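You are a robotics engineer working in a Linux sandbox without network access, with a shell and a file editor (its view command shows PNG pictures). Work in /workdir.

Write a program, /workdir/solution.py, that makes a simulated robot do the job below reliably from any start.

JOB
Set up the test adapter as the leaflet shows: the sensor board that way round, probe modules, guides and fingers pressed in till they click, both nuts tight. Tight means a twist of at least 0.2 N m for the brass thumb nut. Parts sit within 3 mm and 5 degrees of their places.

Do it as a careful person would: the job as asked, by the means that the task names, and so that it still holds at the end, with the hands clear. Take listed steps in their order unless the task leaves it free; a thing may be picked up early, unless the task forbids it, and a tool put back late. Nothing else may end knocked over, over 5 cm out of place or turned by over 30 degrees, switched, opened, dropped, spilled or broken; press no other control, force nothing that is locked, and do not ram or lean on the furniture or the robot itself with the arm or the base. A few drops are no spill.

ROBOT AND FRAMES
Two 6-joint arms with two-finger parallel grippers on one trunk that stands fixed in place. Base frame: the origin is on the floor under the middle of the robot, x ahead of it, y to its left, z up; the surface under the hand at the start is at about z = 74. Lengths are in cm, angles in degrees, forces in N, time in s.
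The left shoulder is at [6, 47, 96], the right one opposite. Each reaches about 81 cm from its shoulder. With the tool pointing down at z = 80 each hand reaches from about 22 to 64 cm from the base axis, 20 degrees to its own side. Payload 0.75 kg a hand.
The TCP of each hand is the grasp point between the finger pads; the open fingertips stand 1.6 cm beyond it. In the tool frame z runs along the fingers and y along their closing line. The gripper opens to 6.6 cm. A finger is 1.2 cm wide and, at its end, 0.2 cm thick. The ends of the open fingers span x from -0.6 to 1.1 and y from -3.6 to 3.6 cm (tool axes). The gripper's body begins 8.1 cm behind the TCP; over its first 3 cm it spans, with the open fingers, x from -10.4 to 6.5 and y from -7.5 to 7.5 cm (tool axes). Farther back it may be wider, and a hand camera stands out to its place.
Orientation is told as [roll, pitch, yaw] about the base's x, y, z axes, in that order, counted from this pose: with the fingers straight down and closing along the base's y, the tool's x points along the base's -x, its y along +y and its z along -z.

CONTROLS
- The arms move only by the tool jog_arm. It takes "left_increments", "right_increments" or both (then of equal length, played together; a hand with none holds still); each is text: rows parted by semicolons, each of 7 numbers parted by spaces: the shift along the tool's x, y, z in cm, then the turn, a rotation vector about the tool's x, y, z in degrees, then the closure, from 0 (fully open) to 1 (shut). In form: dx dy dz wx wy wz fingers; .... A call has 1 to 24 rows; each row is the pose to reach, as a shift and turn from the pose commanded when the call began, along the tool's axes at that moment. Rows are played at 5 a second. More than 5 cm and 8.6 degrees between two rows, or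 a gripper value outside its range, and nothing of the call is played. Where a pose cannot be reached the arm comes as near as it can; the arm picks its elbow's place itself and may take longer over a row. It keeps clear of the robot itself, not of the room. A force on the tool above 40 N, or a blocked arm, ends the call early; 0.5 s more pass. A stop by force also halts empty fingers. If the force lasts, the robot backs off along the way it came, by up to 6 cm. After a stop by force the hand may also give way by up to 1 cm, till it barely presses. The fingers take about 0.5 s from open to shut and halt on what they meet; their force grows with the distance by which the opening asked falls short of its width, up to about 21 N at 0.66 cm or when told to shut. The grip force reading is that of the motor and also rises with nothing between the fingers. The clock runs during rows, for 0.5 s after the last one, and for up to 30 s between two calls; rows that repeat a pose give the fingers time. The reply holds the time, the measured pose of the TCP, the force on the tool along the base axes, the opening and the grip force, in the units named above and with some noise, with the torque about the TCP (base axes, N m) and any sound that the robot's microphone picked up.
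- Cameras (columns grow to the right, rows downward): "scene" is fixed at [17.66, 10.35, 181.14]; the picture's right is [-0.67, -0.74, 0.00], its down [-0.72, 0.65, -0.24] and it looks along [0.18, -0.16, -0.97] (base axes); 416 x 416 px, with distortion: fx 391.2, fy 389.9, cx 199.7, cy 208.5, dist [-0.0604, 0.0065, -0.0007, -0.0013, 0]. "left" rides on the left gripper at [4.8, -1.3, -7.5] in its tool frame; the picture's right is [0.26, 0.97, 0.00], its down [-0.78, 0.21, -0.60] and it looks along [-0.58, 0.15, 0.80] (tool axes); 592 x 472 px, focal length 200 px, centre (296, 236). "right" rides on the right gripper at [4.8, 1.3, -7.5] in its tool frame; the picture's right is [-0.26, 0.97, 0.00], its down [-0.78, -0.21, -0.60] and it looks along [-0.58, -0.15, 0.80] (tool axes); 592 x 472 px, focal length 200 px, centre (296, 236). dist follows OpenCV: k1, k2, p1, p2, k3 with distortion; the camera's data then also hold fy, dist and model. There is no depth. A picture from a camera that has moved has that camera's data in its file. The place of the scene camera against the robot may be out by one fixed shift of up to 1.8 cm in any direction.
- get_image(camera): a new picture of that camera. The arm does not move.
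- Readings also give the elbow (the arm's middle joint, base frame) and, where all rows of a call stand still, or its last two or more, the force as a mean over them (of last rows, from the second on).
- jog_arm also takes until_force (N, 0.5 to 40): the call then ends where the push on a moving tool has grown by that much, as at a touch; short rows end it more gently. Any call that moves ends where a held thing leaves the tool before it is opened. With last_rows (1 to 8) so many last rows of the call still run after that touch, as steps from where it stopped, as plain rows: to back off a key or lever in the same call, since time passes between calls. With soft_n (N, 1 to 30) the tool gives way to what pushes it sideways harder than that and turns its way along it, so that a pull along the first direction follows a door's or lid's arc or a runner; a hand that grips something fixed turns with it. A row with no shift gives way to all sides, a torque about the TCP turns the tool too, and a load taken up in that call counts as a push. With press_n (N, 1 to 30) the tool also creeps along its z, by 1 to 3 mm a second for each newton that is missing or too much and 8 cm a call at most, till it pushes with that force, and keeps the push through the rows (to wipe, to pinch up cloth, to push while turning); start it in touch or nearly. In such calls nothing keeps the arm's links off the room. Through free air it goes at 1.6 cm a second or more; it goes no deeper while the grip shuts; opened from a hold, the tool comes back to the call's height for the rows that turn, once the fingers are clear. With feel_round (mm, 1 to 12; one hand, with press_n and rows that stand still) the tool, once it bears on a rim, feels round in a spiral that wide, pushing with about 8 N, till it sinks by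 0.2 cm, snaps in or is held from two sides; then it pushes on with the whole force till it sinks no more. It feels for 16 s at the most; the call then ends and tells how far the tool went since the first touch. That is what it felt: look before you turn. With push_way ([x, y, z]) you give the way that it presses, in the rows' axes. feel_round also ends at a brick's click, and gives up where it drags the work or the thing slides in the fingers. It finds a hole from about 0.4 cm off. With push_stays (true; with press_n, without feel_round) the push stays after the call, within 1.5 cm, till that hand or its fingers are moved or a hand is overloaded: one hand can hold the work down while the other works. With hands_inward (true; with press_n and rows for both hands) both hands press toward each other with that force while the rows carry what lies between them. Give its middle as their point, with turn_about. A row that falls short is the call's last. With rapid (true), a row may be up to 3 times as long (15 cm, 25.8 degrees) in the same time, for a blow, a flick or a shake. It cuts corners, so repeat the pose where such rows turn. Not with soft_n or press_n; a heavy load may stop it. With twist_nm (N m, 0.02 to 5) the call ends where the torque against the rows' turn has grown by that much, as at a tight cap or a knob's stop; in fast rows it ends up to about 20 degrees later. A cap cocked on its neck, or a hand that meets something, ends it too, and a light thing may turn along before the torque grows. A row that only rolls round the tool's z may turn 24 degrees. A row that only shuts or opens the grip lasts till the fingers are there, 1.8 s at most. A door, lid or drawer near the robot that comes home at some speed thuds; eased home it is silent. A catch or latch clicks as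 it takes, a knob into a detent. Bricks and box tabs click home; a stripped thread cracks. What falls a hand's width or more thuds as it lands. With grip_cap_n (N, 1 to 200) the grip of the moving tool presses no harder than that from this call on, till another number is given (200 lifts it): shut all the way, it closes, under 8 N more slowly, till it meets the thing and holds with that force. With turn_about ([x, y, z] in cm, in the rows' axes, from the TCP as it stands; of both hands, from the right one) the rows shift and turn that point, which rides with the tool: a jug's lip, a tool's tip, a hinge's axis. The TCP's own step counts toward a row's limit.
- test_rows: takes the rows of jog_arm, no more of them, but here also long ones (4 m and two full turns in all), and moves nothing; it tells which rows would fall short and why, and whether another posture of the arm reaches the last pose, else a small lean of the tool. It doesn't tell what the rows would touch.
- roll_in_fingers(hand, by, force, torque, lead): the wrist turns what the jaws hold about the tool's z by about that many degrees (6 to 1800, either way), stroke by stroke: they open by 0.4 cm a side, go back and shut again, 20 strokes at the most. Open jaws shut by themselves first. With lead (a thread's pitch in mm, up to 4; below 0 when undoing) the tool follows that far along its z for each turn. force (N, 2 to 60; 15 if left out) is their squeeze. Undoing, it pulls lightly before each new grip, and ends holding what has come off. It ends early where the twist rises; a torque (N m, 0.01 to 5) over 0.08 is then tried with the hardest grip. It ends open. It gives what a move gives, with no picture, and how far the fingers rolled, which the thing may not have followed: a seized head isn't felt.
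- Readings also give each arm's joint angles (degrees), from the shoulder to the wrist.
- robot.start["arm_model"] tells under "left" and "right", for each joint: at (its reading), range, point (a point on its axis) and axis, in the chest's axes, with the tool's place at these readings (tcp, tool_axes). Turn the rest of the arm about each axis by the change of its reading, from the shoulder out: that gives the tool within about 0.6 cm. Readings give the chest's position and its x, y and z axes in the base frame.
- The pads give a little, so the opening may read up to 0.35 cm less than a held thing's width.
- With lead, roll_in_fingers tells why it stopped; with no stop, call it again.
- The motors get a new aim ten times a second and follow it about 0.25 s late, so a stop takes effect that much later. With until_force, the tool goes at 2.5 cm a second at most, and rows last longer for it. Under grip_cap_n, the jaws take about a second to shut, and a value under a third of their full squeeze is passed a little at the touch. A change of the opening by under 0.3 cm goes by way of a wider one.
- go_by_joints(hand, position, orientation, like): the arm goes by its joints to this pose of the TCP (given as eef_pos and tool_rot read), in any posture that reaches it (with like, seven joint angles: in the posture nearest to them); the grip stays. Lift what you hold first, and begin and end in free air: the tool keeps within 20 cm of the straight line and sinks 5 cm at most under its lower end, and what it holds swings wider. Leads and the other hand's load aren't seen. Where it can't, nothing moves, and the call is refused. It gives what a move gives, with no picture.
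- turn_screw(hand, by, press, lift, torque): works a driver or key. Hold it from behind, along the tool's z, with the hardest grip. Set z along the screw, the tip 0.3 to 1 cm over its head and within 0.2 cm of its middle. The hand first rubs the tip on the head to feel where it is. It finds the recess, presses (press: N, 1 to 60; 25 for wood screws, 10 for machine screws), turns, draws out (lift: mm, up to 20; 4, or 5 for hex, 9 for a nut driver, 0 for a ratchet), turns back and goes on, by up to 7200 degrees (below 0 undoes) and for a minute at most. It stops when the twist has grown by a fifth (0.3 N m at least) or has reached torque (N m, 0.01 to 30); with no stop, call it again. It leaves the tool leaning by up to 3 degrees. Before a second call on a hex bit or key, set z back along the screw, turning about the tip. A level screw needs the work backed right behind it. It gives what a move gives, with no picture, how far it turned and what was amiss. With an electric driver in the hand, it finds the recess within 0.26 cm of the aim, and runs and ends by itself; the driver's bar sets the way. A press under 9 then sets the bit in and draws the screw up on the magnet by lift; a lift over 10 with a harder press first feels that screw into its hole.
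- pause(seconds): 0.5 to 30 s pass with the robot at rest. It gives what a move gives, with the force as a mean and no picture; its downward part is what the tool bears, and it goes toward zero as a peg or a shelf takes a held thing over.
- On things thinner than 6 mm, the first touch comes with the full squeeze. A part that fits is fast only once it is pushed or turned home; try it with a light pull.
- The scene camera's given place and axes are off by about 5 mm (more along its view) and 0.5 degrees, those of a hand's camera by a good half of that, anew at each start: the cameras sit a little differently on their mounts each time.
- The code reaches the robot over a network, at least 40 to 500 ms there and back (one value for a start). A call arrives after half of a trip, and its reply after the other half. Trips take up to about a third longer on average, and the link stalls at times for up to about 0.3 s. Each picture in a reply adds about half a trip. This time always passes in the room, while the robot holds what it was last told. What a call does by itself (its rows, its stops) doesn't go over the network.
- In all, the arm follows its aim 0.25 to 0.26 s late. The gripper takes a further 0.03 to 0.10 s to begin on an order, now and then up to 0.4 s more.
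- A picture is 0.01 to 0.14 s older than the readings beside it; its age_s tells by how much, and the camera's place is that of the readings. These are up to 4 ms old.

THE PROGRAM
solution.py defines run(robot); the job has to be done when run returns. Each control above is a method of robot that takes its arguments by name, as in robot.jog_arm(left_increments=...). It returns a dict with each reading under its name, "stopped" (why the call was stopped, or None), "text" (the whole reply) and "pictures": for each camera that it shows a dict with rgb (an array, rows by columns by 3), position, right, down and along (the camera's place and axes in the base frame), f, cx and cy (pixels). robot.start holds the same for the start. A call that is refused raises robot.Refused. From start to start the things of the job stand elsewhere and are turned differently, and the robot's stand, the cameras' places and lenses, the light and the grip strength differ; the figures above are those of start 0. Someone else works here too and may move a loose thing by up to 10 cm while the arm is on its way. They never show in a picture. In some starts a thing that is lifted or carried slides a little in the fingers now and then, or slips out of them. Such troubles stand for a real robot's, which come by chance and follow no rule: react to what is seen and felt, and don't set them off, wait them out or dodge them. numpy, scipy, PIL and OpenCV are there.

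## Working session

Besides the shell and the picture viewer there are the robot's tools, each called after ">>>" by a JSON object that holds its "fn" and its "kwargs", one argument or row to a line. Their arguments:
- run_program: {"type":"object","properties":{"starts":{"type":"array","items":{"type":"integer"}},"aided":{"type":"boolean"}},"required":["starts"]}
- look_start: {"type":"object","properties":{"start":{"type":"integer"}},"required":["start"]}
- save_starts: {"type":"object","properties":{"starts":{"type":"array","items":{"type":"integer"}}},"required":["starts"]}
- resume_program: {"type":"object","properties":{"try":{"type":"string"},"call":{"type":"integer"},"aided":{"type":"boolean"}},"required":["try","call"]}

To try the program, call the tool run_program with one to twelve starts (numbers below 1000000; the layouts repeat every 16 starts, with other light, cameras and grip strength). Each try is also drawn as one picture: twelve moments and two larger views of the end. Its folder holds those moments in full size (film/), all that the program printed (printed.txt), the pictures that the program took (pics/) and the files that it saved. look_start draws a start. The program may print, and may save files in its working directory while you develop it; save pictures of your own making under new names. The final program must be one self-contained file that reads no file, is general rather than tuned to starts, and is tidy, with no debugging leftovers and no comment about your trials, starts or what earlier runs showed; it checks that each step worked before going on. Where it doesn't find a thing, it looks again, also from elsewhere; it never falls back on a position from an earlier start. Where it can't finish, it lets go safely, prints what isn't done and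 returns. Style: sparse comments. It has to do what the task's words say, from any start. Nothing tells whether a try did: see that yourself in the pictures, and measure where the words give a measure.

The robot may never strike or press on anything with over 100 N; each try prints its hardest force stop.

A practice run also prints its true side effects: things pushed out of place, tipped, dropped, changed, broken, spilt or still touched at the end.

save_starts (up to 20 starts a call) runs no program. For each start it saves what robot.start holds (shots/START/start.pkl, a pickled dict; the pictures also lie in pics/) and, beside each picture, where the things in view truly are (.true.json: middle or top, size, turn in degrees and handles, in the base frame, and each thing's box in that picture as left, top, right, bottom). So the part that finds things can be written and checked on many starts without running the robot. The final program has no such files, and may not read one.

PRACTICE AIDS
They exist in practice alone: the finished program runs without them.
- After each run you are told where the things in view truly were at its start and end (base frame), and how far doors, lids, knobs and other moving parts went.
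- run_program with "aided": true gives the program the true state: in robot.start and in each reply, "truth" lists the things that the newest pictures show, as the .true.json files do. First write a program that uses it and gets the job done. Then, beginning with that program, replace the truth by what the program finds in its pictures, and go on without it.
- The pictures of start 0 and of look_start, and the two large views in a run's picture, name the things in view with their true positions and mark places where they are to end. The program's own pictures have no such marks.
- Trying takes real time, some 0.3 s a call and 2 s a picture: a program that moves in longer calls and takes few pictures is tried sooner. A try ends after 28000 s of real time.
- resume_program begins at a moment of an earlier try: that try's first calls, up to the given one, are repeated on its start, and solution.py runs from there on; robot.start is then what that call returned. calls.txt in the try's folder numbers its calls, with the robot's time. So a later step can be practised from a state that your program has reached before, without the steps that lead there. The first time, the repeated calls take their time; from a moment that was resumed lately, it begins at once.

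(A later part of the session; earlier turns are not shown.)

```bash
cd /workdir && cat src/a_geom.py src/b_vision.py src/b_wcolour.py
```

```text
"""Assembles the test adapter with two soft arms, guided by the hand cameras."""
import re

import cv2
import numpy as np
from scipy.optimize import linear_sum_assignment
from scipy.spatial import ConvexHull
from scipy.spatial.transform import Rotation

UP = np.array([0.0, 0.0, 1.0])
DOWN = np.diag([-1.0, 1.0, -1.0])
TABLE = 74.0


# ---------------------------------------------------------------- geometry

def rot(vector):
    return cv2.Rodrigues(np.radians(np.asarray(vector, float)))[0]


def unrot(matrix):
    return Rotation.from_matrix(matrix).as_rotvec(degrees=True)


def rx(angle):
    return rot([angle, 0, 0])


def ry(angle):
    return rot([0, angle, 0])


def rz(angle):
    return rot([0, 0, angle])


def frame(place=(0, 0, 0), turn=None):
    T = np.eye(4)
    T[:3, 3] = place
    if turn is not None:
        T[:3, :3] = turn
    return T


def inv(T):
    return frame(-T[:3, :3].T @ T[:3, 3], T[:3, :3].T)


def apply(T, points):
    return np.asarray(points, float) @ T[:3, :3].T + T[:3, 3]


def shifted(T, by):
    return frame(by) @ T


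def nudge(T, step):
    """T shifted and turned along its own axes."""
    return T @ frame(step[:3], rot(step[3:]))


def between(A, B):
    """The step with which nudge(A, step) is B."""
    D = inv(A) @ B
    return np.r_[D[:3, 3], unrot(D[:3, :3])]


def norm(v):
    return float(np.linalg.norm(v))


def unit(v):
    return np.asarray(v, float) / max(norm(v), 1e-9)


def corners(xs, ys, zs):
    return np.array([(x, y, z) for x in xs for y in ys for z in zs], float)


def wrap(angle, period=360.0):
    return (angle + period / 2) % period - period / 2


def yaw_of(T):
    return float(np.degrees(np.arctan2(T[1, 0] - T[0, 1], T[0, 0] + T[1, 1])))


def lean_of(T):
    return float(np.degrees(np.arccos(np.clip(T[2, 2], -1, 1))))


def leaning(heading, tilt, spin=0.0):
    """Tool axes: fingers tilted from straight down toward the heading, then spun."""
    return rz(heading) @ ry(-tilt) @ rz(spin) @ DOWN


# -------------------------------------------------------------- kinematics

SHOULDER = np.array([6.0, -47.0, 96.0])
UPPER, FORE, HAND = np.array([5.955, 0.0, 30.0]), 30.0, 19.98
MIRROR = np.diag([1.0, -1.0, 1.0, 1.0])
FLANGE = ry(-90) @ DOWN


def sided(side, T):
    return MIRROR @ T @ MIRROR if side == 'left' else T


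def forward(side, q):
    upper = rz(q[0]) @ ry(q[1])
    fore = upper @ ry(q[2] - 90)
    R = fore @ rx(q[3]) @ ry(q[4]) @ rx(q[5]) @ FLANGE
    return sided(side, frame(SHOULDER + upper @ UPPER + fore[:, 0] * FORE + R[:, 2] * HAND, R))


def jacobian(side, q):
    """The tool's shift (cm) and turn (degrees) along the base's axes, per degree of each joint."""
    T = forward(side, q)
    moved = [forward(side, q + 0.01 * e) for e in np.eye(6)]
    return np.array([np.r_[M[:3, 3] - T[:3, 3], unrot(M[:3, :3] @ T[:3, :3].T)] for M in moved]).T / 0.01


def wrist_of(side, T):
    T = sided(side, T)
    return T[:3, 3] - HAND * T[:3, 2] - SHOULDER


def arm_joints(w):
    """Waist, shoulder and elbow for a place of the wrist, told from the shoulder."""
    a, d = norm(UPPER), norm(w)
    crank = np.degrees(np.arctan2(UPPER[0], UPPER[2]))
    bend = np.degrees(np.arccos(np.clip((d * d - a * a - FORE ** 2) / (2 * a * FORE), -1, 1)))
    rise = np.degrees(np.arcsin(w[2] / d) + np.arccos(np.clip((d * d + a * a - FORE ** 2) / (2 * a * d), -1, 1)))
    return np.array([np.degrees(np.arctan2(w[1], w[0])), 90 - crank - rise, bend + crank])


def joints_for(side, T, near=None):
    """Joint angles for a pose: the wrist nearest to near, or else with the least forearm roll."""
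    q = arm_joints(wrist_of(side, T))
    E = (rz(q[0]) @ ry(q[1] + q[2] - 90)).T @ sided(side, T)[:3, :3] @ FLANGE.T
    w = np.degrees([np.arctan2(E[1, 0], -E[2, 0]), np.arccos(np.clip(E[0, 0], -1, 1)), np.arctan2(E[0, 1], E[0, 2])])
    other = wrap(w * [1, -1, 1] + [180, 0, 180])
    if near is None:
        return np.r_[q, w if abs(w[0]) < 115 else other]
    return np.r_[q, min((w, other), key=lambda v: norm(v - near[3:]))]


# ------------------------------------------------------- edge-based vision

class Shape:
    """A part as the camera sees it: edges to match and solids that hide them."""

    def __init__(self):
        self.lines, self.rings, self.rods, self.boxes, self.drums = [], [], [], [], []

    def line(self, a, b, weight=1.0):
        self.lines.append(np.r_[a, b, weight])
        return self

    def rect(self, centre, size, z, weight=1.0):
        corners = [(centre[0] + i * size[0] / 2, centre[1] + j * size[1] / 2, z)
                   for i, j in ((-1, -1), (1, -1), (1, 1), (-1, 1))]
        for k in range(4):
            self.line(corners[k], corners[k - 1], weight)
        return self

    def solid(self, centre, size, z0, z1):
        self.boxes.append(np.array([[centre[0] - size[0] / 2, centre[1] - size[1] / 2, z0],
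                                    [centre[0] + size[0] / 2, centre[1] + size[1] / 2, z1]]))
        return self

    def box(self, centre, size, z0, z1, top=1.0, sides=1.0, foot=1.0):
        if top:
            self.rect(centre, size, z1, top)
        if foot:
            self.rect(centre, size, z0, foot)
        for i in (-1, 1) if sides else ():
            for j in (-1, 1):
                x, y = centre[0] + i * size[0] / 2, centre[1] + j * size[1] / 2
                self.line((x, y, z0), (x, y, z1), sides)
        return self.solid(centre, size, z0, z1)

    def ring(self, centre, radius, z, weight=1.0):
        self.rings.append(np.r_[centre, z, radius, weight])
        return self

    def drum(self, centre, radius, z0, z1, top=1.0, sides=1.0, foot=1.0, flare=0.0):
        if top:
            self.ring(centre, radius + flare, z1, top)
        if foot:
            self.ring(centre, radius, z0, foot)
        if sides:
            self.rods.append(np.r_[centre, z0, z1, radius, flare, sides])
        self.drums.append(np.r_[centre, z0, z1, radius])
        return self

    def add(self, other, at=(0, 0, 0), weight=1.0):
        x, y, z = at
        if weight:
            self.lines += [(v + [x, y, z, x, y, z, 0]) * [1, 1, 1, 1, 1, 1, weight] for v in other.lines]
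            self.rings += [(v + [x, y, z, 0, 0]) * [1, 1, 1, 1, weight] for v in other.rings]
            self.rods += [(v + [x, y, z, z, 0, 0, 0]) * [1, 1, 1, 1, 1, 1, weight] for v in other.rods]
        self.boxes += [v + [x, y, z] for v in other.boxes]
        self.drums += [v + [x, y, z, z, 0] for v in other.drums]
        return self

    def samples(self, eye, pitch):
        """Edge points, tangents and weights, about pitch radians apart as seen from the eye."""
        lines = list(self.lines)
        for x, y, z0, z1, r, flare, w in self.rods:
            d, level = eye[:2] - (x, y), r + flare * (eye[2] - z0) / (z1 - z0)
            if norm(d) > abs(level) * 1.05:
                for s in (-1, 1):
                    a = np.arctan2(d[1], d[0]) + s * np.arccos(level / norm(d))
                    out = np.array([np.cos(a), np.sin(a)])
                    lines.append(np.r_[(x, y) + r * out, z0, (x, y) + (r + flare) * out, z1, w])
        out = []
        if lines:
            L = np.array(lines)
            a, d = L[:, :3], L[:, 3:6] - L[:, :3]
            sight = a + d / 2 - eye
            span = np.linalg.norm(np.cross(d, sight), axis=1) / (sight ** 2).sum(1)
            count = np.clip((span / pitch).astype(int), 0, 60)
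            k = np.repeat(np.arange(len(L)), count)
            t = (np.arange(len(k)) - np.repeat(np.cumsum(count) - count, count) + 0.75) / (count[k] + 0.5)
            out.append(np.c_[a[k] + d[k] * t[:, None], d[k] / np.linalg.norm(d[k], axis=1)[:, None], L[k, 6]])
        for x, y, z, r, w in self.rings:
            n = int(np.clip(2 * np.pi * r / norm(eye - (x, y, z)) / pitch, 8, 80))
            c, s = np.cos(np.arange(n) * 2 * np.pi / n), np.sin(np.arange(n) * 2 * np.pi / n)
            out.append(np.c_[x + r * c, y + r * s, np.full(n, z), -s, c, np.zeros(n), np.full(n, w)])
        out = np.vstack(out)
        return out[:, :3], out[:, 3:6], out[:, 6]

    def hides(self, eye, points, grow):
        """Which points lie behind the solids, grown by that much."""
        ray = points - eye
        ray = np.where(np.abs(ray) < 1e-9, 1e-9, ray)
        hidden = np.zeros(len(points), bool)
        if self.boxes:
            B = np.array(self.boxes)
            t0 = (B[:, None, 0] - grow - eye) / ray
            t1 = (B[:, None, 1] + grow - eye) / ray
            enter, leave = np.minimum(t0, t1).max(2), np.maximum(t0, t1).min(2)
            hidden |= ((enter < leave) & (enter < 1) & (leave > 0)).any(0)
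        for x, y, z0, z1, r in self.drums:
            o = eye[:2] - (x, y)
            a, b = (ray[:, :2] ** 2).sum(1), ray[:, :2] @ o
            root = np.sqrt(np.maximum(b * b - a * (o @ o - (r + grow) ** 2), 0))
            t0, t1 = (z0 - grow - eye[2]) / ray[:, 2], (z1 + grow - eye[2]) / ray[:, 2]
            enter = np.maximum((-b - root) / a, np.minimum(t0, t1))
            leave = np.minimum((-b + root) / a, np.maximum(t0, t1))
            hidden |= (enter < leave) & (enter < 1) & (leave > 0)
        return hidden


class View:
    """One picture; pose is the camera's frame (right, down, along)."""

    def __init__(self, picture):
        self.rgb = np.ascontiguousarray(picture['rgb'][:, :, :3])
        self.image = cv2.GaussianBlur(self.rgb.astype(np.float32), (0, 0), 0.6)
        self.light = cv2.GaussianBlur((self.rgb.astype(np.float32) / 255) ** 2.2, (0, 0), 0.6)
        self.focal = np.array([picture['f'], picture.get('fy', picture['f'])], float)
        self.centre = np.array([picture['cx'], picture['cy']], float) - 0.5
        self.dist = picture.get('dist')
        u, _, vt = np.linalg.svd(np.array([picture['right'], picture['down'], picture['along']], float).T)
        self.pose = frame(picture['position'], u @ vt)
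        self.free = np.zeros(self.rgb.shape[:2], np.uint8)
        self.free[3:-3, 3:-3] = 1

    def pixels(self, local):
        xy = local[..., :2] / np.maximum(local[..., 2:], 0.3)
        if self.dist is not None:
            k1, k2, p1, p2, k3 = self.dist
            x, y = np.clip(xy[..., 0], -1.2, 1.2), np.clip(xy[..., 1], -1.2, 1.2)
            r2 = x * x + y * y
            k = 1 + r2 * (k1 + r2 * (k2 + r2 * k3))
            xy = np.stack([x * k + 2 * p1 * x * y + p2 * (r2 + 2 * x * x),
                           y * k + p1 * (r2 + 2 * y * y) + 2 * p2 * x * y], -1)
        return xy * self.focal + self.centre

    def project(self, points):
        return self.pixels(apply(inv(self.pose), points))

    def sees(self, uv):
        h, w = self.free.shape
        uv = np.rint(uv).astype(int)
        return self.free[np.clip(uv[..., 1], 0, h - 1), np.clip(uv[..., 0], 0, w - 1)] > 0


def read(image, uv):
    uv = np.asarray(uv, np.float32)
    return cv2.remap(image, uv[..., 0], uv[..., 1], cv2.INTER_LINEAR, borderMode=cv2.BORDER_REPLICATE)


class Fit:
    """A fitted pose, its information matrix, and how well the picture bears it out."""

    def __init__(self, pose, info, share, count):
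        self.pose, self.info, self.share, self.count = pose, info, share, count


def visible_edges(view, shape, T, others=(), pitch=4.0):
    eye = apply(inv(T), view.pose[:3, 3])
    points, tangents, weights = shape.samples(eye, pitch / view.focal[0])
    local = apply(inv(view.pose) @ T, points)
    keep = (local[:, 2] > 1.5) & view.sees(view.pixels(local))
    points, tangents, weights = points[keep], tangents[keep], weights[keep]
    keep = ~shape.hides(eye, points, -0.025)
    for other, place in others:
        keep &= ~other.hides(apply(inv(place), view.pose[:3, 3]), apply(inv(place) @ T, points), 0.08)
    return points[keep], tangents[keep], weights[keep]


def edge_normals(view, C, points, tangents):
    uv = view.pixels(apply(C, points))
    along = view.pixels(apply(C, points + 0.02 * tangents)) - uv
    along /= np.maximum(np.linalg.norm(along, axis=1), 1e-9)[:, None]
    return uv, along[:, ::-1] * [1, -1]


def edge_offsets(view, uv, normals, reach):
    """Distance to the likeliest image edge along each normal, and its strength.

    The lens blurs light, not pixel values, so an edge lies where the light changes fastest.
    """
    steps = np.arange(-reach - 2, reach + 2.01, 0.5)
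    spots = uv[:, None] + steps[None, :, None] * normals[:, None]
    side = (normals[:, ::-1] * [1, -1])[:, None] * 1.3
    light = sum(read(view.light, spots + k * side) for k in (-1, 0, 1)) / 3
    g = np.sqrt(((light[:, 4:] - light[:, :-4]) ** 2).mean(2)) * view.sees(spots[:, 2:-2])
    level = ((light[:, 5:-1] + light[:, 1:-5]).mean(2) / 2 + 1e-4) ** (1 / 2.2)
    size = g[:, 1:-1] * 58 / (level + 0.02) ** 1.2 / (0.35 + 1.7 * level)
    peak = (g[:, 1:-1] >= g[:, :-2]) & (g[:, 1:-1] > g[:, 2:]) & (g[:, :-2] > 0) & (g[:, 2:] > 0)
    merit = peak * size / (size + 8) * np.exp(-0.5 * (steps[3:-3] / (0.7 * reach)) ** 2)
    k, n = merit.argmax(1), np.arange(len(g))
    a, b, c = g[n, k], g[n, k + 1], g[n, k + 2]
    offset = steps[k + 3] + 0.25 * np.clip((a - c) / np.minimum(a - 2 * b + c, -1e-9), -1, 1)
    return offset, np.where(merit.max(1) > 0, np.clip((size[n, k] - 1.2) / 4, 0, 1), 0)


def edge_jacobian(view, C, points, normals):
    """Change of the edge offsets per cm and degree along the shape's own axes."""
    local = apply(C, points)
    n = normals * view.focal
    g = np.c_[n, -(n * local[:, :2]).sum(1) / local[:, 2]] / local[:, 2:] @ C[:3, :3]
    return np.c_[g, np.radians(np.cross(points, g))]


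def refine(view, shape, T, prior, info, others=(), reaches=(6, 4, 3, 2, 2)):
    """Pulls the shape onto the picture's edges; prior and info say what was known."""
    share, count, total = 0.0, 0, info
    for reach in reaches:
        points, tangents, weights = visible_edges(view, shape, T, others)
        if len(points) < 6:
            return Fit(T, info, 0.0, 0)
        C = inv(view.pose) @ T
        uv, normals = edge_normals(view, C, points, tangents)
        offset, strength = edge_offsets(view, uv, normals, reach)
        J = edge_jacobian(view, C, points, normals)
        back, step = between(T, prior), np.zeros(6)
        for scale in (reach, reach / 2, max(reach / 4, 0.6), max(reach / 4, 0.6)):
            w = 0.7 * weights * strength / (1 + ((offset - J @ step) / scale) ** 2) ** 2
            total = J.T @ (J * w[:, None]) + info
            step = np.linalg.solve(total, J.T @ (w * offset) + info @ back)
        T = nudge(T, step)
        hit = weights * strength * np.exp(-0.5 * ((offset - J @ step) / 0.8) ** 2)
        share, count = float(hit.sum() / weights.sum()), float(hit.sum())
    return Fit(T, total, share, count)


def spread(*sigmas):
    return np.diag(1 / np.square(np.hstack(sigmas).astype(float)))


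def carried(info, D):
    """Information about a frame, told along the axes of the frame D within it."""
    R, p = D[:3, :3], D[:3, 3]
    A = np.zeros((6, 6))
    A[:3, :3] = A[3:, 3:] = R
    A[:3, 3:] = np.radians(np.cross(p, R.T).T)
    return A.T @ info @ A


def edge_field(view):
    """Per direction, how well an edge of that direction is borne out near each pixel."""
    if not hasattr(view, 'field'):
        dx, dy = (cv2.Sobel(view.image, cv2.CV_32F, i, 1 - i, scale=1 / 8) for i in (1, 0))
        xx, xy, yy = (dx * dx).mean(2), (dx * dy).mean(2), (dy * dy).mean(2)
        size = np.sqrt(xx + yy) / (0.35 + view.image.mean(2) / 150)
        angle = 0.5 * np.arctan2(2 * xy, xx - yy)
        strength = np.clip((size - 1.2) / 5, 0, 1)
        view.field = np.array([
            cv2.GaussianBlur(cv2.dilate((strength * np.cos(angle - k * np.pi / 12) ** 12).astype(np.float32),
                                        np.ones((3, 3), np.uint8)), (0, 0), 1.2) for k in range(12)])
        view.field[:, view.free == 0] = 0.3
    return view.field


def locate(view, shape, prior, info, others=(), tries=3):
    """Searches the prior's range for the pose whose edges match best, then refines it."""
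    points, tangents, weights = visible_edges(view, shape, prior, others, pitch=6.0)
    if len(points) < 6:
        return Fit(prior, info, 0.0, 0)
    field, rng = edge_field(view), np.random.default_rng(1)
    pick = rng.permutation(len(points))[:160]
    points, tangents, weights = points[pick], tangents[pick], weights[pick]
    C = inv(view.pose) @ prior
    normals = edge_normals(view, C, points, tangents)[1]
    bins = np.rint(np.arctan2(normals[:, 1], normals[:, 0]) * 12 / np.pi).astype(int) % 12
    root = np.linalg.cholesky(np.linalg.inv(info))

    def merit(z):
        steps = z @ root.T
        turns = Rotation.from_rotvec(steps[:, 3:], degrees=True).as_matrix()
        uv = np.rint(view.pixels(apply(C, points @ turns.transpose(0, 2, 1) + steps[:, None, :3]))).astype(int)
        found = field[bins, np.clip(uv[..., 1], 0, field.shape[1] - 1), np.clip(uv[..., 0], 0, field.shape[2] - 1)]
        return found @ weights / weights.sum() - 0.004 * (z ** 2).sum(1)

    z = np.vstack([np.zeros(6), rng.normal(size=(1500, 6))])
    z = z[np.argsort(-merit(z))[:24]]
    for width in (0.4, 0.3, 0.2, 0.12, 0.07):
        trial = z[:, None] + width * rng.normal(size=(len(z), 40, 6))
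        trial[:, 0] = z
        scores = merit(trial.reshape(-1, 6)).reshape(len(z), -1)
        z = trial[np.arange(len(z)), scores.argmax(1)][np.argsort(-scores.max(1))]
    starts = [prior]
    for candidate in z:
        T = nudge(prior, root @ candidate)
        gaps = [np.abs(view.project(apply(T, points)) - view.project(apply(S, points))).mean() for S in starts]
        if min(gaps) > 1.5 and len(starts) <= tries:
            starts.append(T)
    fits = [refine(view, shape, T, prior, info, others, (5, 3, 2, 2)) for T in starts]
    return max(fits, key=lambda f: f.share * min(1.0, f.count / max(g.count for g in fits) + 0.2 if f.count else 0)
               - 0.003 * between(prior, f.pose) @ info @ between(prior, f.pose))


# ----------------------------------------------------- colour-based vision
# Colours are told against the green mat, which takes out the light and the camera's cast.

HUES = {'red': (-6, 0.35), 'brown': (-43, 0.25), 'orange': (-42, 0.6), 'yellow': (-79, 0.38), 'green': (-149, 0.48),
        'blue': (117, 0.26)}


def step_up(value, low, high):
    return np.clip((value - low) / (high - low), 0, 1)


def shade(view, colour):
    """How much each pixel looks like that colour."""
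    if not hasattr(view, 'tones'):
        log = np.log(view.image + 8)
        some = log[::4, ::4].reshape(-1, 3)
        green = (some[:, 1] > some[:, 0] + 0.12) & (some[:, 1] > some[:, 2] - 0.02) & (some[:, 1] > 3.9)
        log -= np.median(some[green], 0) if green.sum() > 50 else np.log([112, 145, 122]).astype(np.float32)
        view.tones, view.shades = (log[..., 0] - log[..., 1], log[..., 2] - log[..., 1], log.mean(2)), {}
    if colour not in view.shades:
        red, blue, light = view.tones
        depth = np.hypot(red - 0.23, blue - 0.14)
        if colour in HUES:
            hue, least = HUES[colour]
            off = wrap(np.degrees(np.arctan2(blue - 0.14, red - 0.23)) - hue)
            likeness = step_up(depth, 0.7 * least, 1.2 * least) * step_up(np.abs(off), 30, 15)
        elif colour == 'mat':
            likeness = step_up(np.hypot(red, blue), 0.17, 0.1) * step_up(light, -0.9, -0.65)
        elif colour == 'black':
            likeness = step_up(light, -0.3, -0.6) * step_up(depth, 0.3, 0.18)
        else:
            likeness = step_up(light, *((0.0, 0.25) if colour == 'white' else (-0.75, -0.5))) * step_up(depth, 0.21, 0.13)
        view.shades[colour] = np.where(view.free > 0, likeness, 0.3).astype(np.float32)
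    return view.shades[colour]


def tint(view, colour, points):
    """The mean likeness to a colour at the points (last but one axis)."""
    uv = view.project(points)
    flat = uv.reshape(-1, uv.shape[-2], 2)
    found = [read(shade(view, colour), part) for part in np.array_split(flat, len(flat) // 30000 + 1)]
    return np.vstack(found).mean(1).reshape(uv.shape[:-2])


def patch(centre, size, z, count=(3, 3)):
    xs, ys = (c + s * ((np.arange(n) + 0.5) / n - 0.5) for c, s, n in zip(centre, size, count))
    return corners(xs, ys, (z,))


def rim(centre, size, z, count=16):
    turn = (np.arange(count) + 0.5) * 2 * np.pi / count
    way = np.c_[np.cos(turn), np.sin(turn)]
    return np.c_[centre + way / np.abs(way).max(1)[:, None] * size / 2, np.full(count, z)]


def likeness(view, spots, places, turn):
    """How well a pattern of coloured spots, turned like that, fits at each of the places."""
    total = 0.0
    for colour, points, weight in spots:
        found = tint(view, colour, places[:, None] + points @ turn.T)
        total = total + (weight * found if weight > 0 else -weight * (1 - found))
    return total / sum(abs(weight) for _, _, weight in spots)


def hunt(view, spots, area, z, yaws, count=1):
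    """The poses in an area (middle, half size) at which a pattern fits best, with their scores."""
    colour, points, _ = spots[0]
    size = np.ptp(points[:, :2], axis=0).max()
    pitch = float(np.clip(size / 7, 0.35, 1.2))
    places = corners(*(np.arange(c - h, c + h + 1e-6, pitch) for c, h in zip(*area)), (z,))
    places = places[tint(view, colour, places[:, None] + np.vstack([points[::3] @ rz(a).T for a in (0, 60, 120)])) > 0.2]
    if not len(places):
        return []
    scores = np.array([likeness(view, spots, places, rz(yaw)) for yaw in yaws])
    found, around = [], corners((-1, 0, 1), (-1, 0, 1), (0,))
    while len(found) < count and scores.max() > 0.35:
        i, k = np.unravel_index(scores.argmax(), scores.shape)
        place, yaw, turn = places[k], yaws[i], np.ptp(yaws[:2]) / 2
        for scale in (0.6, 0.4, 0.25, 0.15):
            near, turns = place + around * pitch * scale, yaw + turn * scale * np.array([0, -2, 2])
            tried = np.array([likeness(view, spots, near, rz(a)) for a in turns])
            i, k = np.unravel_index(tried.argmax(), tried.shape)
            place, yaw = near[k], turns[i]
        found.append((float(tried.max()), frame(place, rz(yaw))))
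        scores[:, np.linalg.norm(places - place, axis=1) < max(1.6, size / 2)] = 0
    return found


def solids(shape):
    """The corners of each solid of a shape."""
    circle = np.array([rz(angle)[:2, 0] for angle in range(0, 360, 30)])
    return [corners(*box.T) for box in shape.boxes] + [
        np.vstack([np.c_[(x, y) + r * circle, np.full(12, z)] for z in (z0, z1)]) for x, y, z0, z1, r in shape.drums]


def cover(view, paint, pose, reach):
    """Slides a thing's painted outline over the picture, by up to reach; returns the best match and the pose there.

    The paint lists the solids with their colours; a solid without one may look like anything.
    """
    height = apply(inv(pose), view.pose[:3, 3])[2]
    uv = view.project(pose[:3, 3] + np.eye(3) * [1, 1, 0])
    per_cm = (uv[:2] - uv[2]).T
    rim_px, reach_px = (int(cm * np.linalg.norm(per_cm, 2)) + 1 for cm in (0.5, reach))
    outlines = [view.project(apply(pose, points)) for _, points in paint]
    low = np.vstack(outlines).min(0).astype(int) - rim_px
    size = np.vstack(outlines).max(0).astype(int) + rim_px + 2 - low
    if size.max() > 400:
        return 0.0, pose
    labels, colours = np.zeros(size[::-1], np.uint8), list(dict.fromkeys(colour for colour, _ in paint))
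    for k in sorted(range(len(paint)), key=lambda k: -abs(paint[k][1][:, 2].mean() - height)):
        hull = cv2.convexHull(np.rint((outlines[k] - low) * 8).astype(np.int32))
        cv2.fillConvexPoly(labels, hull, 1 + colours.index(paint[k][0]), shift=3)
    around = cv2.dilate(labels, cv2.getStructuringElement(cv2.MORPH_ELLIPSE, (2 * rim_px + 1,) * 2)) > 0
    window = np.dstack(np.meshgrid(*(np.arange(a - reach_px, a + n + reach_px) for a, n in zip(low, size))))
    vague, total = labels == 1 + (colours + [None]).index(None), 0.0
    for k, colour in enumerate(colours):
        if colour:
            template = np.where(labels == k + 1, 1.0, -0.7 * (around & ~vague)).astype(np.float32)
            total = total + cv2.matchTemplate(read(shade(view, colour), window), template, cv2.TM_CCORR)
    _, best, _, at = cv2.minMaxLoc(total)
    return best / max(((labels > 0) & ~vague).sum(), 1), shifted(pose, np.r_[np.linalg.solve(per_cm, np.subtract(at, reach_px)), 0])
```

```bash
cd /workdir && cat src/c_arm.py src/d_parts.py
```

```text
# ------------------------------------------------------------------ the hand

OPEN = 6.6
TIP = np.array([0.25, 0.0, 1.68])
BLADE = np.array([(-0.23, 0.05, 1.7), (0.75, 0.05, 1.7), (-0.23, 0.25, 1.7), (0.75, 0.25, 1.7), (2.15, 0.45, -4.0),
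                  (2.15, 2.67, -4.0), (-2.65, 0.7, -5.1), (-2.4, 0.75, -5.7), (-2.0, 2.7, -5.5)])
KNUCKLE = np.array([(x, d, z) for x, z in ((2.15, -4.0), (2.5, -4.7), (2.58, -5.4), (2.3, -5.8), (0, -5.9))
                    for d in (0.55, 2.75)])
SLIDE = np.array([(x, d, z) for x in (-1.9, 1.95) for d in (0.78, 2.75) for z in (-5.8, -7.4)])


def on_finger(points, width, sign):
    return (np.asarray(points, float) + [0, width / 2, 0]) * [1, sign, 1]


def finger_edges(width):
    shape = Shape()
    for sign in (-1, 1):
        shape.line(*on_finger([(0.71, 0.57, 1.72), (1.48, 1.97, -1.78)], width, sign))
        shape.line(*on_finger([(-0.23, 0.09, 1.72), (-2.41, 0.68, -4.28)], width, sign))
        shape.line(*on_finger([(0.71, 0.05, 1.72), (-0.23, 0.05, 1.72)], width, sign), 2.0)
    return shape


class Halt(Exception):
    """A step did not work out."""


# ------------------------------------------------------------------- the arm

STIFFNESS = np.radians([77.0, 260.0, 220.0, 48.0, 80.0, 12.0])
LIMITS = np.array([[-170, 170], [-100, 68.8], [22, 160], [-168, 168], [-100, 121], [-168, 168]])


def pose_read(reply, side):
    turn = Rotation.from_euler('xyz', reply[side + '_tool_rot'], degrees=True).as_matrix()
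    return frame(reply[side + '_eef_pos'], turn @ DOWN)


def gap(A, B):
    """Shift and turn from A to B along the base's axes."""
    return np.r_[B[:3, 3] - A[:3, 3], unrot(B[:3, :3] @ A[:3, :3].T)]


class Arm:
    """One arm. Poses are true ones: the readings with the joints' offsets added.

    Friction leaves each joint a dead band round its aim; lean tells at which end of it the joint rests.
    """

    def __init__(self, robot, side, heard):
        self.robot, self.side, self.heard = robot, side, heard
        self.nominal = inv(pose_read(robot.start, side)) @ View(robot.start['pictures'][side]).pose
        self.errors = np.zeros(12)
        self.take(robot.start)
        self.aim, self.lean, self.lost = self.q.copy(), np.zeros(6), True
        self.trim, self.closure, self.slope = np.zeros((2, 6)), 0.0, UP

    def take(self, reply):
        self.fuse(np.delete(reply[self.side + '_joint angles'], 2).astype(float), pose_read(reply, self.side))
        self.width = float(reply[self.side + '_width'])
        self.heard += re.findall('snap|pop', str(reply.get('heard')))
        self.reply = reply

    def fuse(self, q, T):
        weight = 1 / np.r_[[0.015] * 3, [0.05] * 3]
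        A = np.vstack([jacobian(self.side, q) * weight[:, None], np.eye(6) / 0.08])
        self.q = q + np.linalg.lstsq(A, np.r_[gap(forward(self.side, q), T) * weight, np.zeros(6)], rcond=None)[0]

    @property
    def pose(self):
        return forward(self.side, self.q + self.errors[:6])

    def camera(self, errors=None):
        errors = self.errors if errors is None else errors
        return forward(self.side, self.q + errors[:6]) @ nudge(self.nominal, errors[6:])

    def joints(self, T, near=None):
        return joints_for(self.side, T, None if near is None else near + self.errors[:6]) - self.errors[:6]

    def view_of(self, picture):
        view = View(picture)
        self.fuse(self.q, view.pose @ inv(self.nominal))
        view.pose = nudge(self.nominal, self.errors[6:])
        mask = np.zeros_like(view.free)
        for part in (BLADE, KNUCKLE, SLIDE):
            for sign in (-1, 1):
                outline = np.clip(view.project(on_finger(part, self.width, sign)), -5000, 5000)
                cv2.fillConvexPoly(mask, cv2.convexHull(np.rint(outline).astype(np.int32)), 1)
        view.free[cv2.dilate(mask, np.ones((7, 7), np.uint8)) > 0] = 0
        view.pose = self.camera()
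        return view

    def look(self):
        return self.view_of(self.robot.get_image(camera=self.side)['pictures'][self.side])

    def band(self, q):
        """Middle and half width of each joint's dead band, which follow the arm's weight."""
        J = jacobian(self.side, q)
        elbow = 30.6 * np.sin(np.radians(q[1] + 11.2))
        wrist = norm(wrist_of(self.side, forward(self.side, q))[:2])
        sag = 0.12 + 0.02 * elbow + 0.0112 * wrist + 0.25 * max(-J[2, 4], 0)
        middle = np.array([0, -sag, -0.42, 1.1 * J[2, 3], 0.4 * J[2, 4], 0])
        return middle, np.array([0.13, 0.1 + 0.68 * sag, 0.4, 0.15, 0.19, 0.14])

    def send(self, aims, closures=None, **options):
        start = forward(self.side, self.aim)
        closures = [self.closure] * len(aims) if closures is None else closures
        rows = ';'.join(' '.join('%.4f' % v for v in np.r_[between(start, forward(self.side, q)), c])
                        for q, c in zip(aims, closures))
        reply = self.robot.jog_arm(**{self.side + '_increments': rows}, **options)
        self.aim, self.closure = np.array(aims[-1]), closures[-1]
        self.take(reply)
        if reply['stopped'] or 'out of reach' in reply['text']:
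            self.aim, self.lean, self.lost = self.q + self.band(self.q)[0], np.zeros(6), True
            return False
        return True

    def play(self, aims, **options):
        """Sends the aims in as many rows and calls as the limits ask for."""
        rows, last = [], self.aim
        for q in aims:
            step = gap(forward(self.side, last), forward(self.side, q))
            n = int(max(norm(step[:3]) / 4.5, norm(step[3:]) / 7.8, np.abs(q - last).max() / 12)) + 1
            rows += [last + (q - last) * k / n for k in range(1, n + 1)]
            last = q
        rows += 3 * [last] * bool(last[2] < 36)  # a nearly straight arm takes longer to settle
        calls = -(-len(rows) // 24)
        return all(self.send(part, **options) for part in np.array_split(np.array(rows), calls))

    def regain(self):
        """Makes the commanded pose known again; the hand must be in free air."""
        aim = self.q + self.band(self.q)[0]
        aim[2] = max(aim[2], LIMITS[2, 0] + 4)
        T = forward(self.side, aim)
        turn = Rotation.from_matrix(T[:3, :3] @ DOWN).as_euler('xyz', degrees=True)
        try:
            self.take(self.robot.go_by_joints(hand=self.side, position=T[:3, 3].tolist(), orientation=turn.tolist(),
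                                              like=np.insert(aim, 2, 0).tolist()))
        except self.robot.Refused:
            return
        self.aim, self.lean, self.lost = aim, np.zeros(6), False

    def offset(self, q, lean):
        """How far the aim must lie from q for the joints to come to rest there from that side."""
        middle, half = self.band(q)
        return middle + 0.95 * half * lean + (self.trim[0] * (1 - lean) + self.trim[1] * (1 + lean)) / 2

    def follow(self, path, width=None):
        """Moves along joint angles, taking up each joint's dead band."""
        if self.lost:
            self.regain()
        aims, last, path = [], self.q, np.array(path)
        if width is not None:
            self.closure, aims = float(np.clip(1 - width / OPEN, 0, 1)), [self.aim] * 2
        for k, q in enumerate(path):
            ahead = path[min(k + 1, len(path) - 1):] - last
            first = ahead[(np.abs(ahead) > 0.06).argmax(0), np.arange(6)]
            lean = np.where(np.abs(first) > 0.06, np.sign(first), self.lean)
            if k == 0 and (lean != self.lean)[:3].any():
                aims.append(last + 0.9 * self.offset(last, lean) + 0.1 * self.offset(last, self.lean))
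            aims.append(q + self.offset(q, lean))
            self.lean, last = lean, q
        if not self.play(aims):
            raise Halt('the %s arm was stopped on its way' % self.side)

    def outward(self, T):
        return unit(np.r_[T[:2, 3] - sided(self.side, frame(SHOULDER))[:2, 3], 0])

    def slope_at(self, T):
        """A way up from T, per cm of height, along which the elbow keeps turning to one side."""
        out, q = self.outward(T), self.joints(T, self.q)
        up, near = ((self.joints(shifted(T, 0.3 * way), q) - q)[2] / 0.3 for way in (UP, -out))
        lean = max(0.0, 0.055 + (up + 0.2) / max(near, 0.5))
        if lean > 0.22 or q[2] < 33:
            lean = np.clip(-0.055 + (up - 0.2) / max(near, 0.5), -0.22, 0)
        return UP + lean * out

    def rise(self, T, height):
        """Goes to a place over T from which every joint comes down to it from one definite side."""
        low = self.joints(T, self.q)
        step = self.joints(shifted(T, height * self.slope), low) - low
        goal = low + np.where(np.abs(step) < 0.3, np.where(step < -0.15, -0.3, 0.3), step)
        self.follow([self.q + (goal - self.q) * t for t in (0.35, 0.7, 0.9, 1.0)])

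    def land(self, T):
        """Comes down the slope to T in free air; what each joint then lacks teaches the trim."""
        height, start = max(self.pose[2, 3] - T[2, 3], 0.1), self.q
        heights = np.linspace(height, 0, int(height / 0.25) + 2)
        line = np.array([self.joints(shifted(T, h * self.slope), start) for h in heights])
        aside = np.clip((heights / height - 0.4) / 0.6, 0, 1)[:, None] * (start - line[0])
        self.follow(np.clip(line + aside, np.minimum(start, line[-1]), np.maximum(start, line[-1]))[1:])
        for j in np.flatnonzero(np.abs(line[-1] - start) > 0.12):
            side = int(self.lean[j] > 0)
            self.trim[side, j] = np.clip(self.trim[side, j] + 0.4 * np.clip(line[-1, j] - self.q[j], -0.35, 0.35), -0.6, 0.6)

    def hover(self, T, point, height, tolerance):
        """Lands over T, anew till that point of the tool lies on the slope down to it; returns how high it then is."""
        self.slope = self.slope_at(shifted(T, (height / 2 + 0.5) * UP))
        for k in range(4):
            self.rise(shifted(T, height * self.slope), 1.6)
            self.land(shifted(T, height * self.slope))
            off = apply(self.pose, point) - apply(T, point)
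            dbg('   hover', off - off[2] * self.slope * [1, 1, 0], 'slant %.2f' % (self.slope @ self.outward(T)), self.reply[self.side + '_ft_force'][2])
            if norm(off - off[2] * self.slope) < tolerance + 0.02 * k:
                break
        return off[2]

    def slide(self, depth):
        """Goes on down the slope after a landing, with the joints' friction as it is."""
        step = self.joints(shifted(self.pose, -depth * self.slope), self.q) - self.q
        self.ramp(self.aim + step, int(abs(depth) / 0.25) + 1)

    def line_to(self, T, start=None, pace=2.5):
        """Joint angles along a straight line, easing in and out."""
        q = self.q if start is None else start
        A = forward(self.side, q + self.errors[:6])
        goal, step = self.joints(T, q), gap(A, T)
        return self.course(q, goal, [A[:3, 3], T[:3, 3]], pace) if norm(step[3:]) > 12 else self.straight(q, A, step, pace)

    def straight(self, q, A, step, pace):
        n, path = int(max(norm(step[:3]) / pace, norm(step[3:]) / 4) * 1.4) + 2, []
        for t in np.sin(np.arange(1, n + 1) / n * np.pi / 2):
            q = self.joints(frame(A[:3, 3] + t * step[:3], rot(t * step[3:]) @ A[:3, :3]), q)
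            q[2] = max(q[2], LIMITS[2, 0] - 2)
            path.append(q)
        return path

    def course(self, q0, q1, places, pace=3.5, turning=(0.0, 1.0)):
        """Joint angles that lead the TCP through the places while the wrist's joints turn evenly."""
        places = np.array(places)
        lengths = np.r_[0, np.cumsum(np.linalg.norm(np.diff(places, axis=0), axis=1) + 1e-6)]
        turn = np.abs(q1 - q0).max() / (turning[1] - turning[0])
        n = int(max(lengths[-1] / pace, turn / 7) * 1.25) + 3
        offsets, path, q = self.errors[:6], [], q0 + self.errors[:6]
        for s in np.arange(1, n) / n:
            t = s - 0.1 * np.sin(2 * np.pi * s)
            place = np.array([np.interp(t * lengths[-1], lengths, places[:, i]) for i in range(3)])
            q = np.r_[q[:3], (q0 + offsets + np.interp(t, turning, (0, 1)) * (q1 - q0))[3:]]
            for _ in range(12):
                wrist = wrist_of(self.side, frame(place, forward(self.side, q)[:3, :3]))
                wrist[:2] *= min(1.0, np.sqrt(max(60.15 ** 2 - wrist[2] ** 2, 1)) / norm(wrist[:2]))
                q[:3] += 0.7 * (arm_joints(wrist) - q[:3])
            path.append(q - offsets)
        return path + [q1]

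    def move(self, T, pace=2.5):
        self.follow(self.line_to(T, pace=pace))

    def way(self, T, height):
        """Joint angles that lead up to that height, across and down to T."""
        here, there = self.pose[:3, 3], T[:3, 3]
        top = [np.r_[p[:2], max(height, p[2])] for p in (here, there)]
        lengths = np.array([top[0][2] - here[2], norm(top[1] - top[0]), top[1][2] - there[2]]) + 0.5
        turning = np.cumsum(lengths)[:2] / lengths.sum() + np.array([-0.3, 0.3]) * lengths[[0, 2]] / lengths.sum()
        return self.course(self.q, self.joints(T), [here, *top, there], turning=turning)

    def fingers(self, width, rows=3):
        closure = float(np.clip(1 - width / OPEN, 0, 1))
        self.send([self.aim] * rows, [closure] * rows)

    def ramp(self, aim, rows=3):
        if not self.play([self.aim + (aim - self.aim) * k / rows for k in range(1, rows + 1)]):
            raise Halt('the %s arm was stopped while it pushed' % self.side)

    def push(self, q, down, outward, at):
        """Aims beyond the joint angles q so that the hand, held there, bears on a point with that force.

        Only the shoulder gives; friction keeps the other joints from wandering.
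        """
        J, force = jacobian(self.side, q + self.errors[:6]), outward * self.outward(self.pose) - down * UP
        moment = np.cross(at - self.pose[:3, 3], force)
        load = (np.degrees(J[:3].T @ force) + J[3:].T @ moment) / 100 / STIFFNESS
        self.lean = np.eye(6)[1]
        self.ramp(q + self.offset(q, self.lean) + load, 2)


class Rig:
    """Learns the joints' offsets, the cameras' mounts and the base plate's place from pictures of the plate."""

    def __init__(self, arms, base):
        self.arms = arms
        own = np.r_[0.5, 0.5, 0.5, 3.5, 3.5, 3.5, 0.3, 0.3, 0.35, 0.25, 0.25, 0.25]
        self.state = np.r_[np.zeros(24), base[:3, 3], yaw_of(base)]
        self.cov = np.diag(np.r_[own, own, 1.2, 1.2, 0.03, 2.5] ** 2)

    def base(self, state=None):
        state = self.state if state is None else state
        return frame(state[24:27], rz(state[27]))

    def own(self, arm, state):
        k = 12 * self.arms.index(arm)
        return state[k:k + 12]

    def linear(self, seen):
        now = seen(self.state)
        return now, np.array([between(now, seen(self.state + 0.01 * e)) for e in np.eye(28)]).T / 0.01

    def update(self, seen, measured, noise):
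        start = self.state
        for _ in range(2):
            now, H = self.linear(seen)
            gain = self.cov @ H.T @ np.linalg.inv(H @ self.cov @ H.T + noise)
            self.state = start + gain @ (between(now, measured) + H @ (self.state - start))
        self.cov = self.cov - gain @ H @ self.cov
        for arm in self.arms:
            arm.errors = self.own(arm, self.state).copy()

    def doubt(self, arm, T):
        """Covariance of a thing's pose as this arm's camera would tell it."""
        H = self.linear(lambda state: inv(arm.camera(self.own(arm, state))) @ T)[1]
        return H @ self.cov @ H.T

    def learn_mount(self, arm, picture):
        view = View(picture)
        view.pose, T = np.eye(4), inv(arm.nominal)
        weak = carried(spread([0.4] * 3, [0.3] * 3), T)
        fit = locate(view, finger_edges(arm.width), T, weak)
        if fit.share > 0.75:
            self.update(lambda state: inv(nudge(arm.nominal, self.own(arm, state)[6:])), fit.pose,
                        np.linalg.inv(fit.info) + np.diag(np.square([0.02, 0.02, 0.02, 0.1, 0.1, 0.1])))
        return fit.share > 0.75

    def learn_base(self, arm, view, shape, others=()):
        """Fits the base plate in this view; returns its pose there, or None."""
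        def seen(state):
            return inv(arm.camera(self.own(arm, state))) @ self.base(state)

        flex = carried(spread([0.07] * 3, [0.12] * 3), inv(arm.pose) @ self.base())
        H = self.linear(seen)[1]
        cov = H @ self.cov @ H.T + np.linalg.inv(flex)
        search = locate if np.sqrt(np.diag(cov)[:3].max()) > 0.2 else lambda *a: refine(*a[:3], *a[2:], (4, 3, 2, 2))
        fit = search(view, shape, self.base(), np.linalg.inv(2 * cov), others)
        if fit.share < 0.45 or fit.count < 25:
            return None
        measured = inv(view.pose) @ fit.pose
        self.update(seen, measured, 2 * np.linalg.inv(fit.info) + np.linalg.inv(flex))
        view.pose = arm.camera()
        return view.pose @ measured


# ----------------------------------------------------------------- the parts
# Each frame has x across the thing, y along it to the left, and z = 0 at the face it rests on.

STUD, STUD_TOP = 9.5, 8.4
SHORT, PLATE, TALL, BRIDGE = 1.8, 0.8, 3.0, 1.0


def base_shape():
    shape = Shape().box((0, 0), (8.97, 22.92), -2.2, 0, foot=0, sides=0.4)
    for k in range(6):
        shape.rect((0, (2.5 - k) * 1.9), (2.01, 1.23), 0, 0.7)
    for i in (-1, 1):
        shape.drum((0, i * STUD), 0.395, 0, 6.5, top=0, foot=0.5).drum((0, i * STUD), 0.36, 6.5, STUD_TOP, foot=0)
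        shape.box((0, i * 12.57), (2.38, 2.2), -2.2, -1.7, foot=0, sides=0)
    return shape


def module_shape():
    shape = Shape().box((0, 0), (2.59, 1.49), 0, 1.39, top=0.5).box((0, 0), (1.8, 1.0), -0.67, 0, top=0)
    return shape.solid((0, 0), (1.6, 0.6), 1.39, 2.5)


def guide_shape():
    shape = Shape().solid((0, 0), (3.2, 1.2), 0, 1.06).solid((0, 0), (3.2, 0.46), 0, 1.6)
    shape.box((0, 0), (2.0, 0.6), -0.6, 0, top=0)
    outline = [(-0.6, 0), (-0.6, 1.06), (-0.23, 1.6), (0.23, 1.6), (0.6, 1.06), (0.6, 0)]
    for k, (y, z) in enumerate(outline):
        shape.line((-1.6, y, z), (1.6, y, z), 1.0 if z < 0.5 else 0.6)
        for x in (-1.6, 1.6):
            shape.line((x, y, z), (x, *outline[k - 1]))
    return shape


def sleeve_shape(height):
    return Shape().drum((0, 0), 0.88, 0, height).ring((0, 0), 0.455, height, 0.6)


def nut_shape():
    return Shape().drum((0, 0), 1.25, 0.4, 1.4).drum((0, 0), 0.75, 0, 0.4, 0, 0, 0).ring((0, 0), 0.42, 1.4, 0.6)


def carrier_shape():
    shape = Shape().box((0, 0), (5.57, 21.6), 0, PLATE, foot=0.6).rect((0, 0), (3.08, 11.58), PLATE)
    shape.boxes.clear()
    for i in (-1, 1):
        shape.solid((0, i * 8.28), (5.6, 5.04), 0, PLATE).solid((i * 2.17, 0), (1.26, 12.0), 0, PLATE)
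        shape.rect((0, i * 6.83), (2.05, 0.7), PLATE).ring((0, i * STUD), 0.46, PLATE)
        shape.line((i * 2.81, -6.1, 1.25), (i * 2.81, 6.1, 1.25), 0.4).solid((i * 2.6, 0), (0.4, 12.3), PLATE, 1.2)
    return shape


def board_shape():
    shape = Shape().box((0, 0), (4.6, 12.4), 0, 0.16, foot=0.3, sides=0)
    return shape.box((0, 0), (2.39, 3.0), 0.16, 1.56, foot=0.6).box((0, -5.42), (3.17, 0.79), 0.16, 1.16)


def bridge_shape():
    shape = Shape().box((0, 0), (3.6, 21.6), 0, BRIDGE, foot=0.6)
    for y, radius in ((-STUD, 0.43), (-4.2, 0.32), (0, 0.32), (4.2, 0.32), (STUD, 0.43)):
        shape.ring((0, y), radius, BRIDGE)
    return shape


def pin_shape(length):
    shape = Shape().drum((0, 0), 0.78, 0, 1.4, foot=0.7).drum((0, 0), 0.28, 0.55 - length, 0, top=0, foot=0)
    return shape.drum((0, 0), 0.1, -length, 0.55 - length, top=0, sides=2.0, foot=1.0, flare=0.18)


def tray_shape():
    return Shape().box((0, 0), (9.97, 17.95), 0, 1.2, foot=0.6)


def block_shape():
    return Shape().box((0, 0), (5.0, 12.0), 0, 4.2, foot=0.6)


def rack_shape():
    return Shape().solid((0, -4.5), (23, 1.2), 0, 0.9).solid((0, 4.5), (23, 1.2), 0, 0.9).solid((0, 0), (1.2, 9), 0, 0.9)


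def leaflet_shape():
    shape, outline = Shape().solid((0.35, 0), (0.7, 42), 0, 29.7), ((0, -21, 0), (0, 21, 0), (0, 21, 29.7), (0, -21, 29.7))
    for k in range(4):
        shape.line(outline[k], outline[k - 1])
    return shape
```

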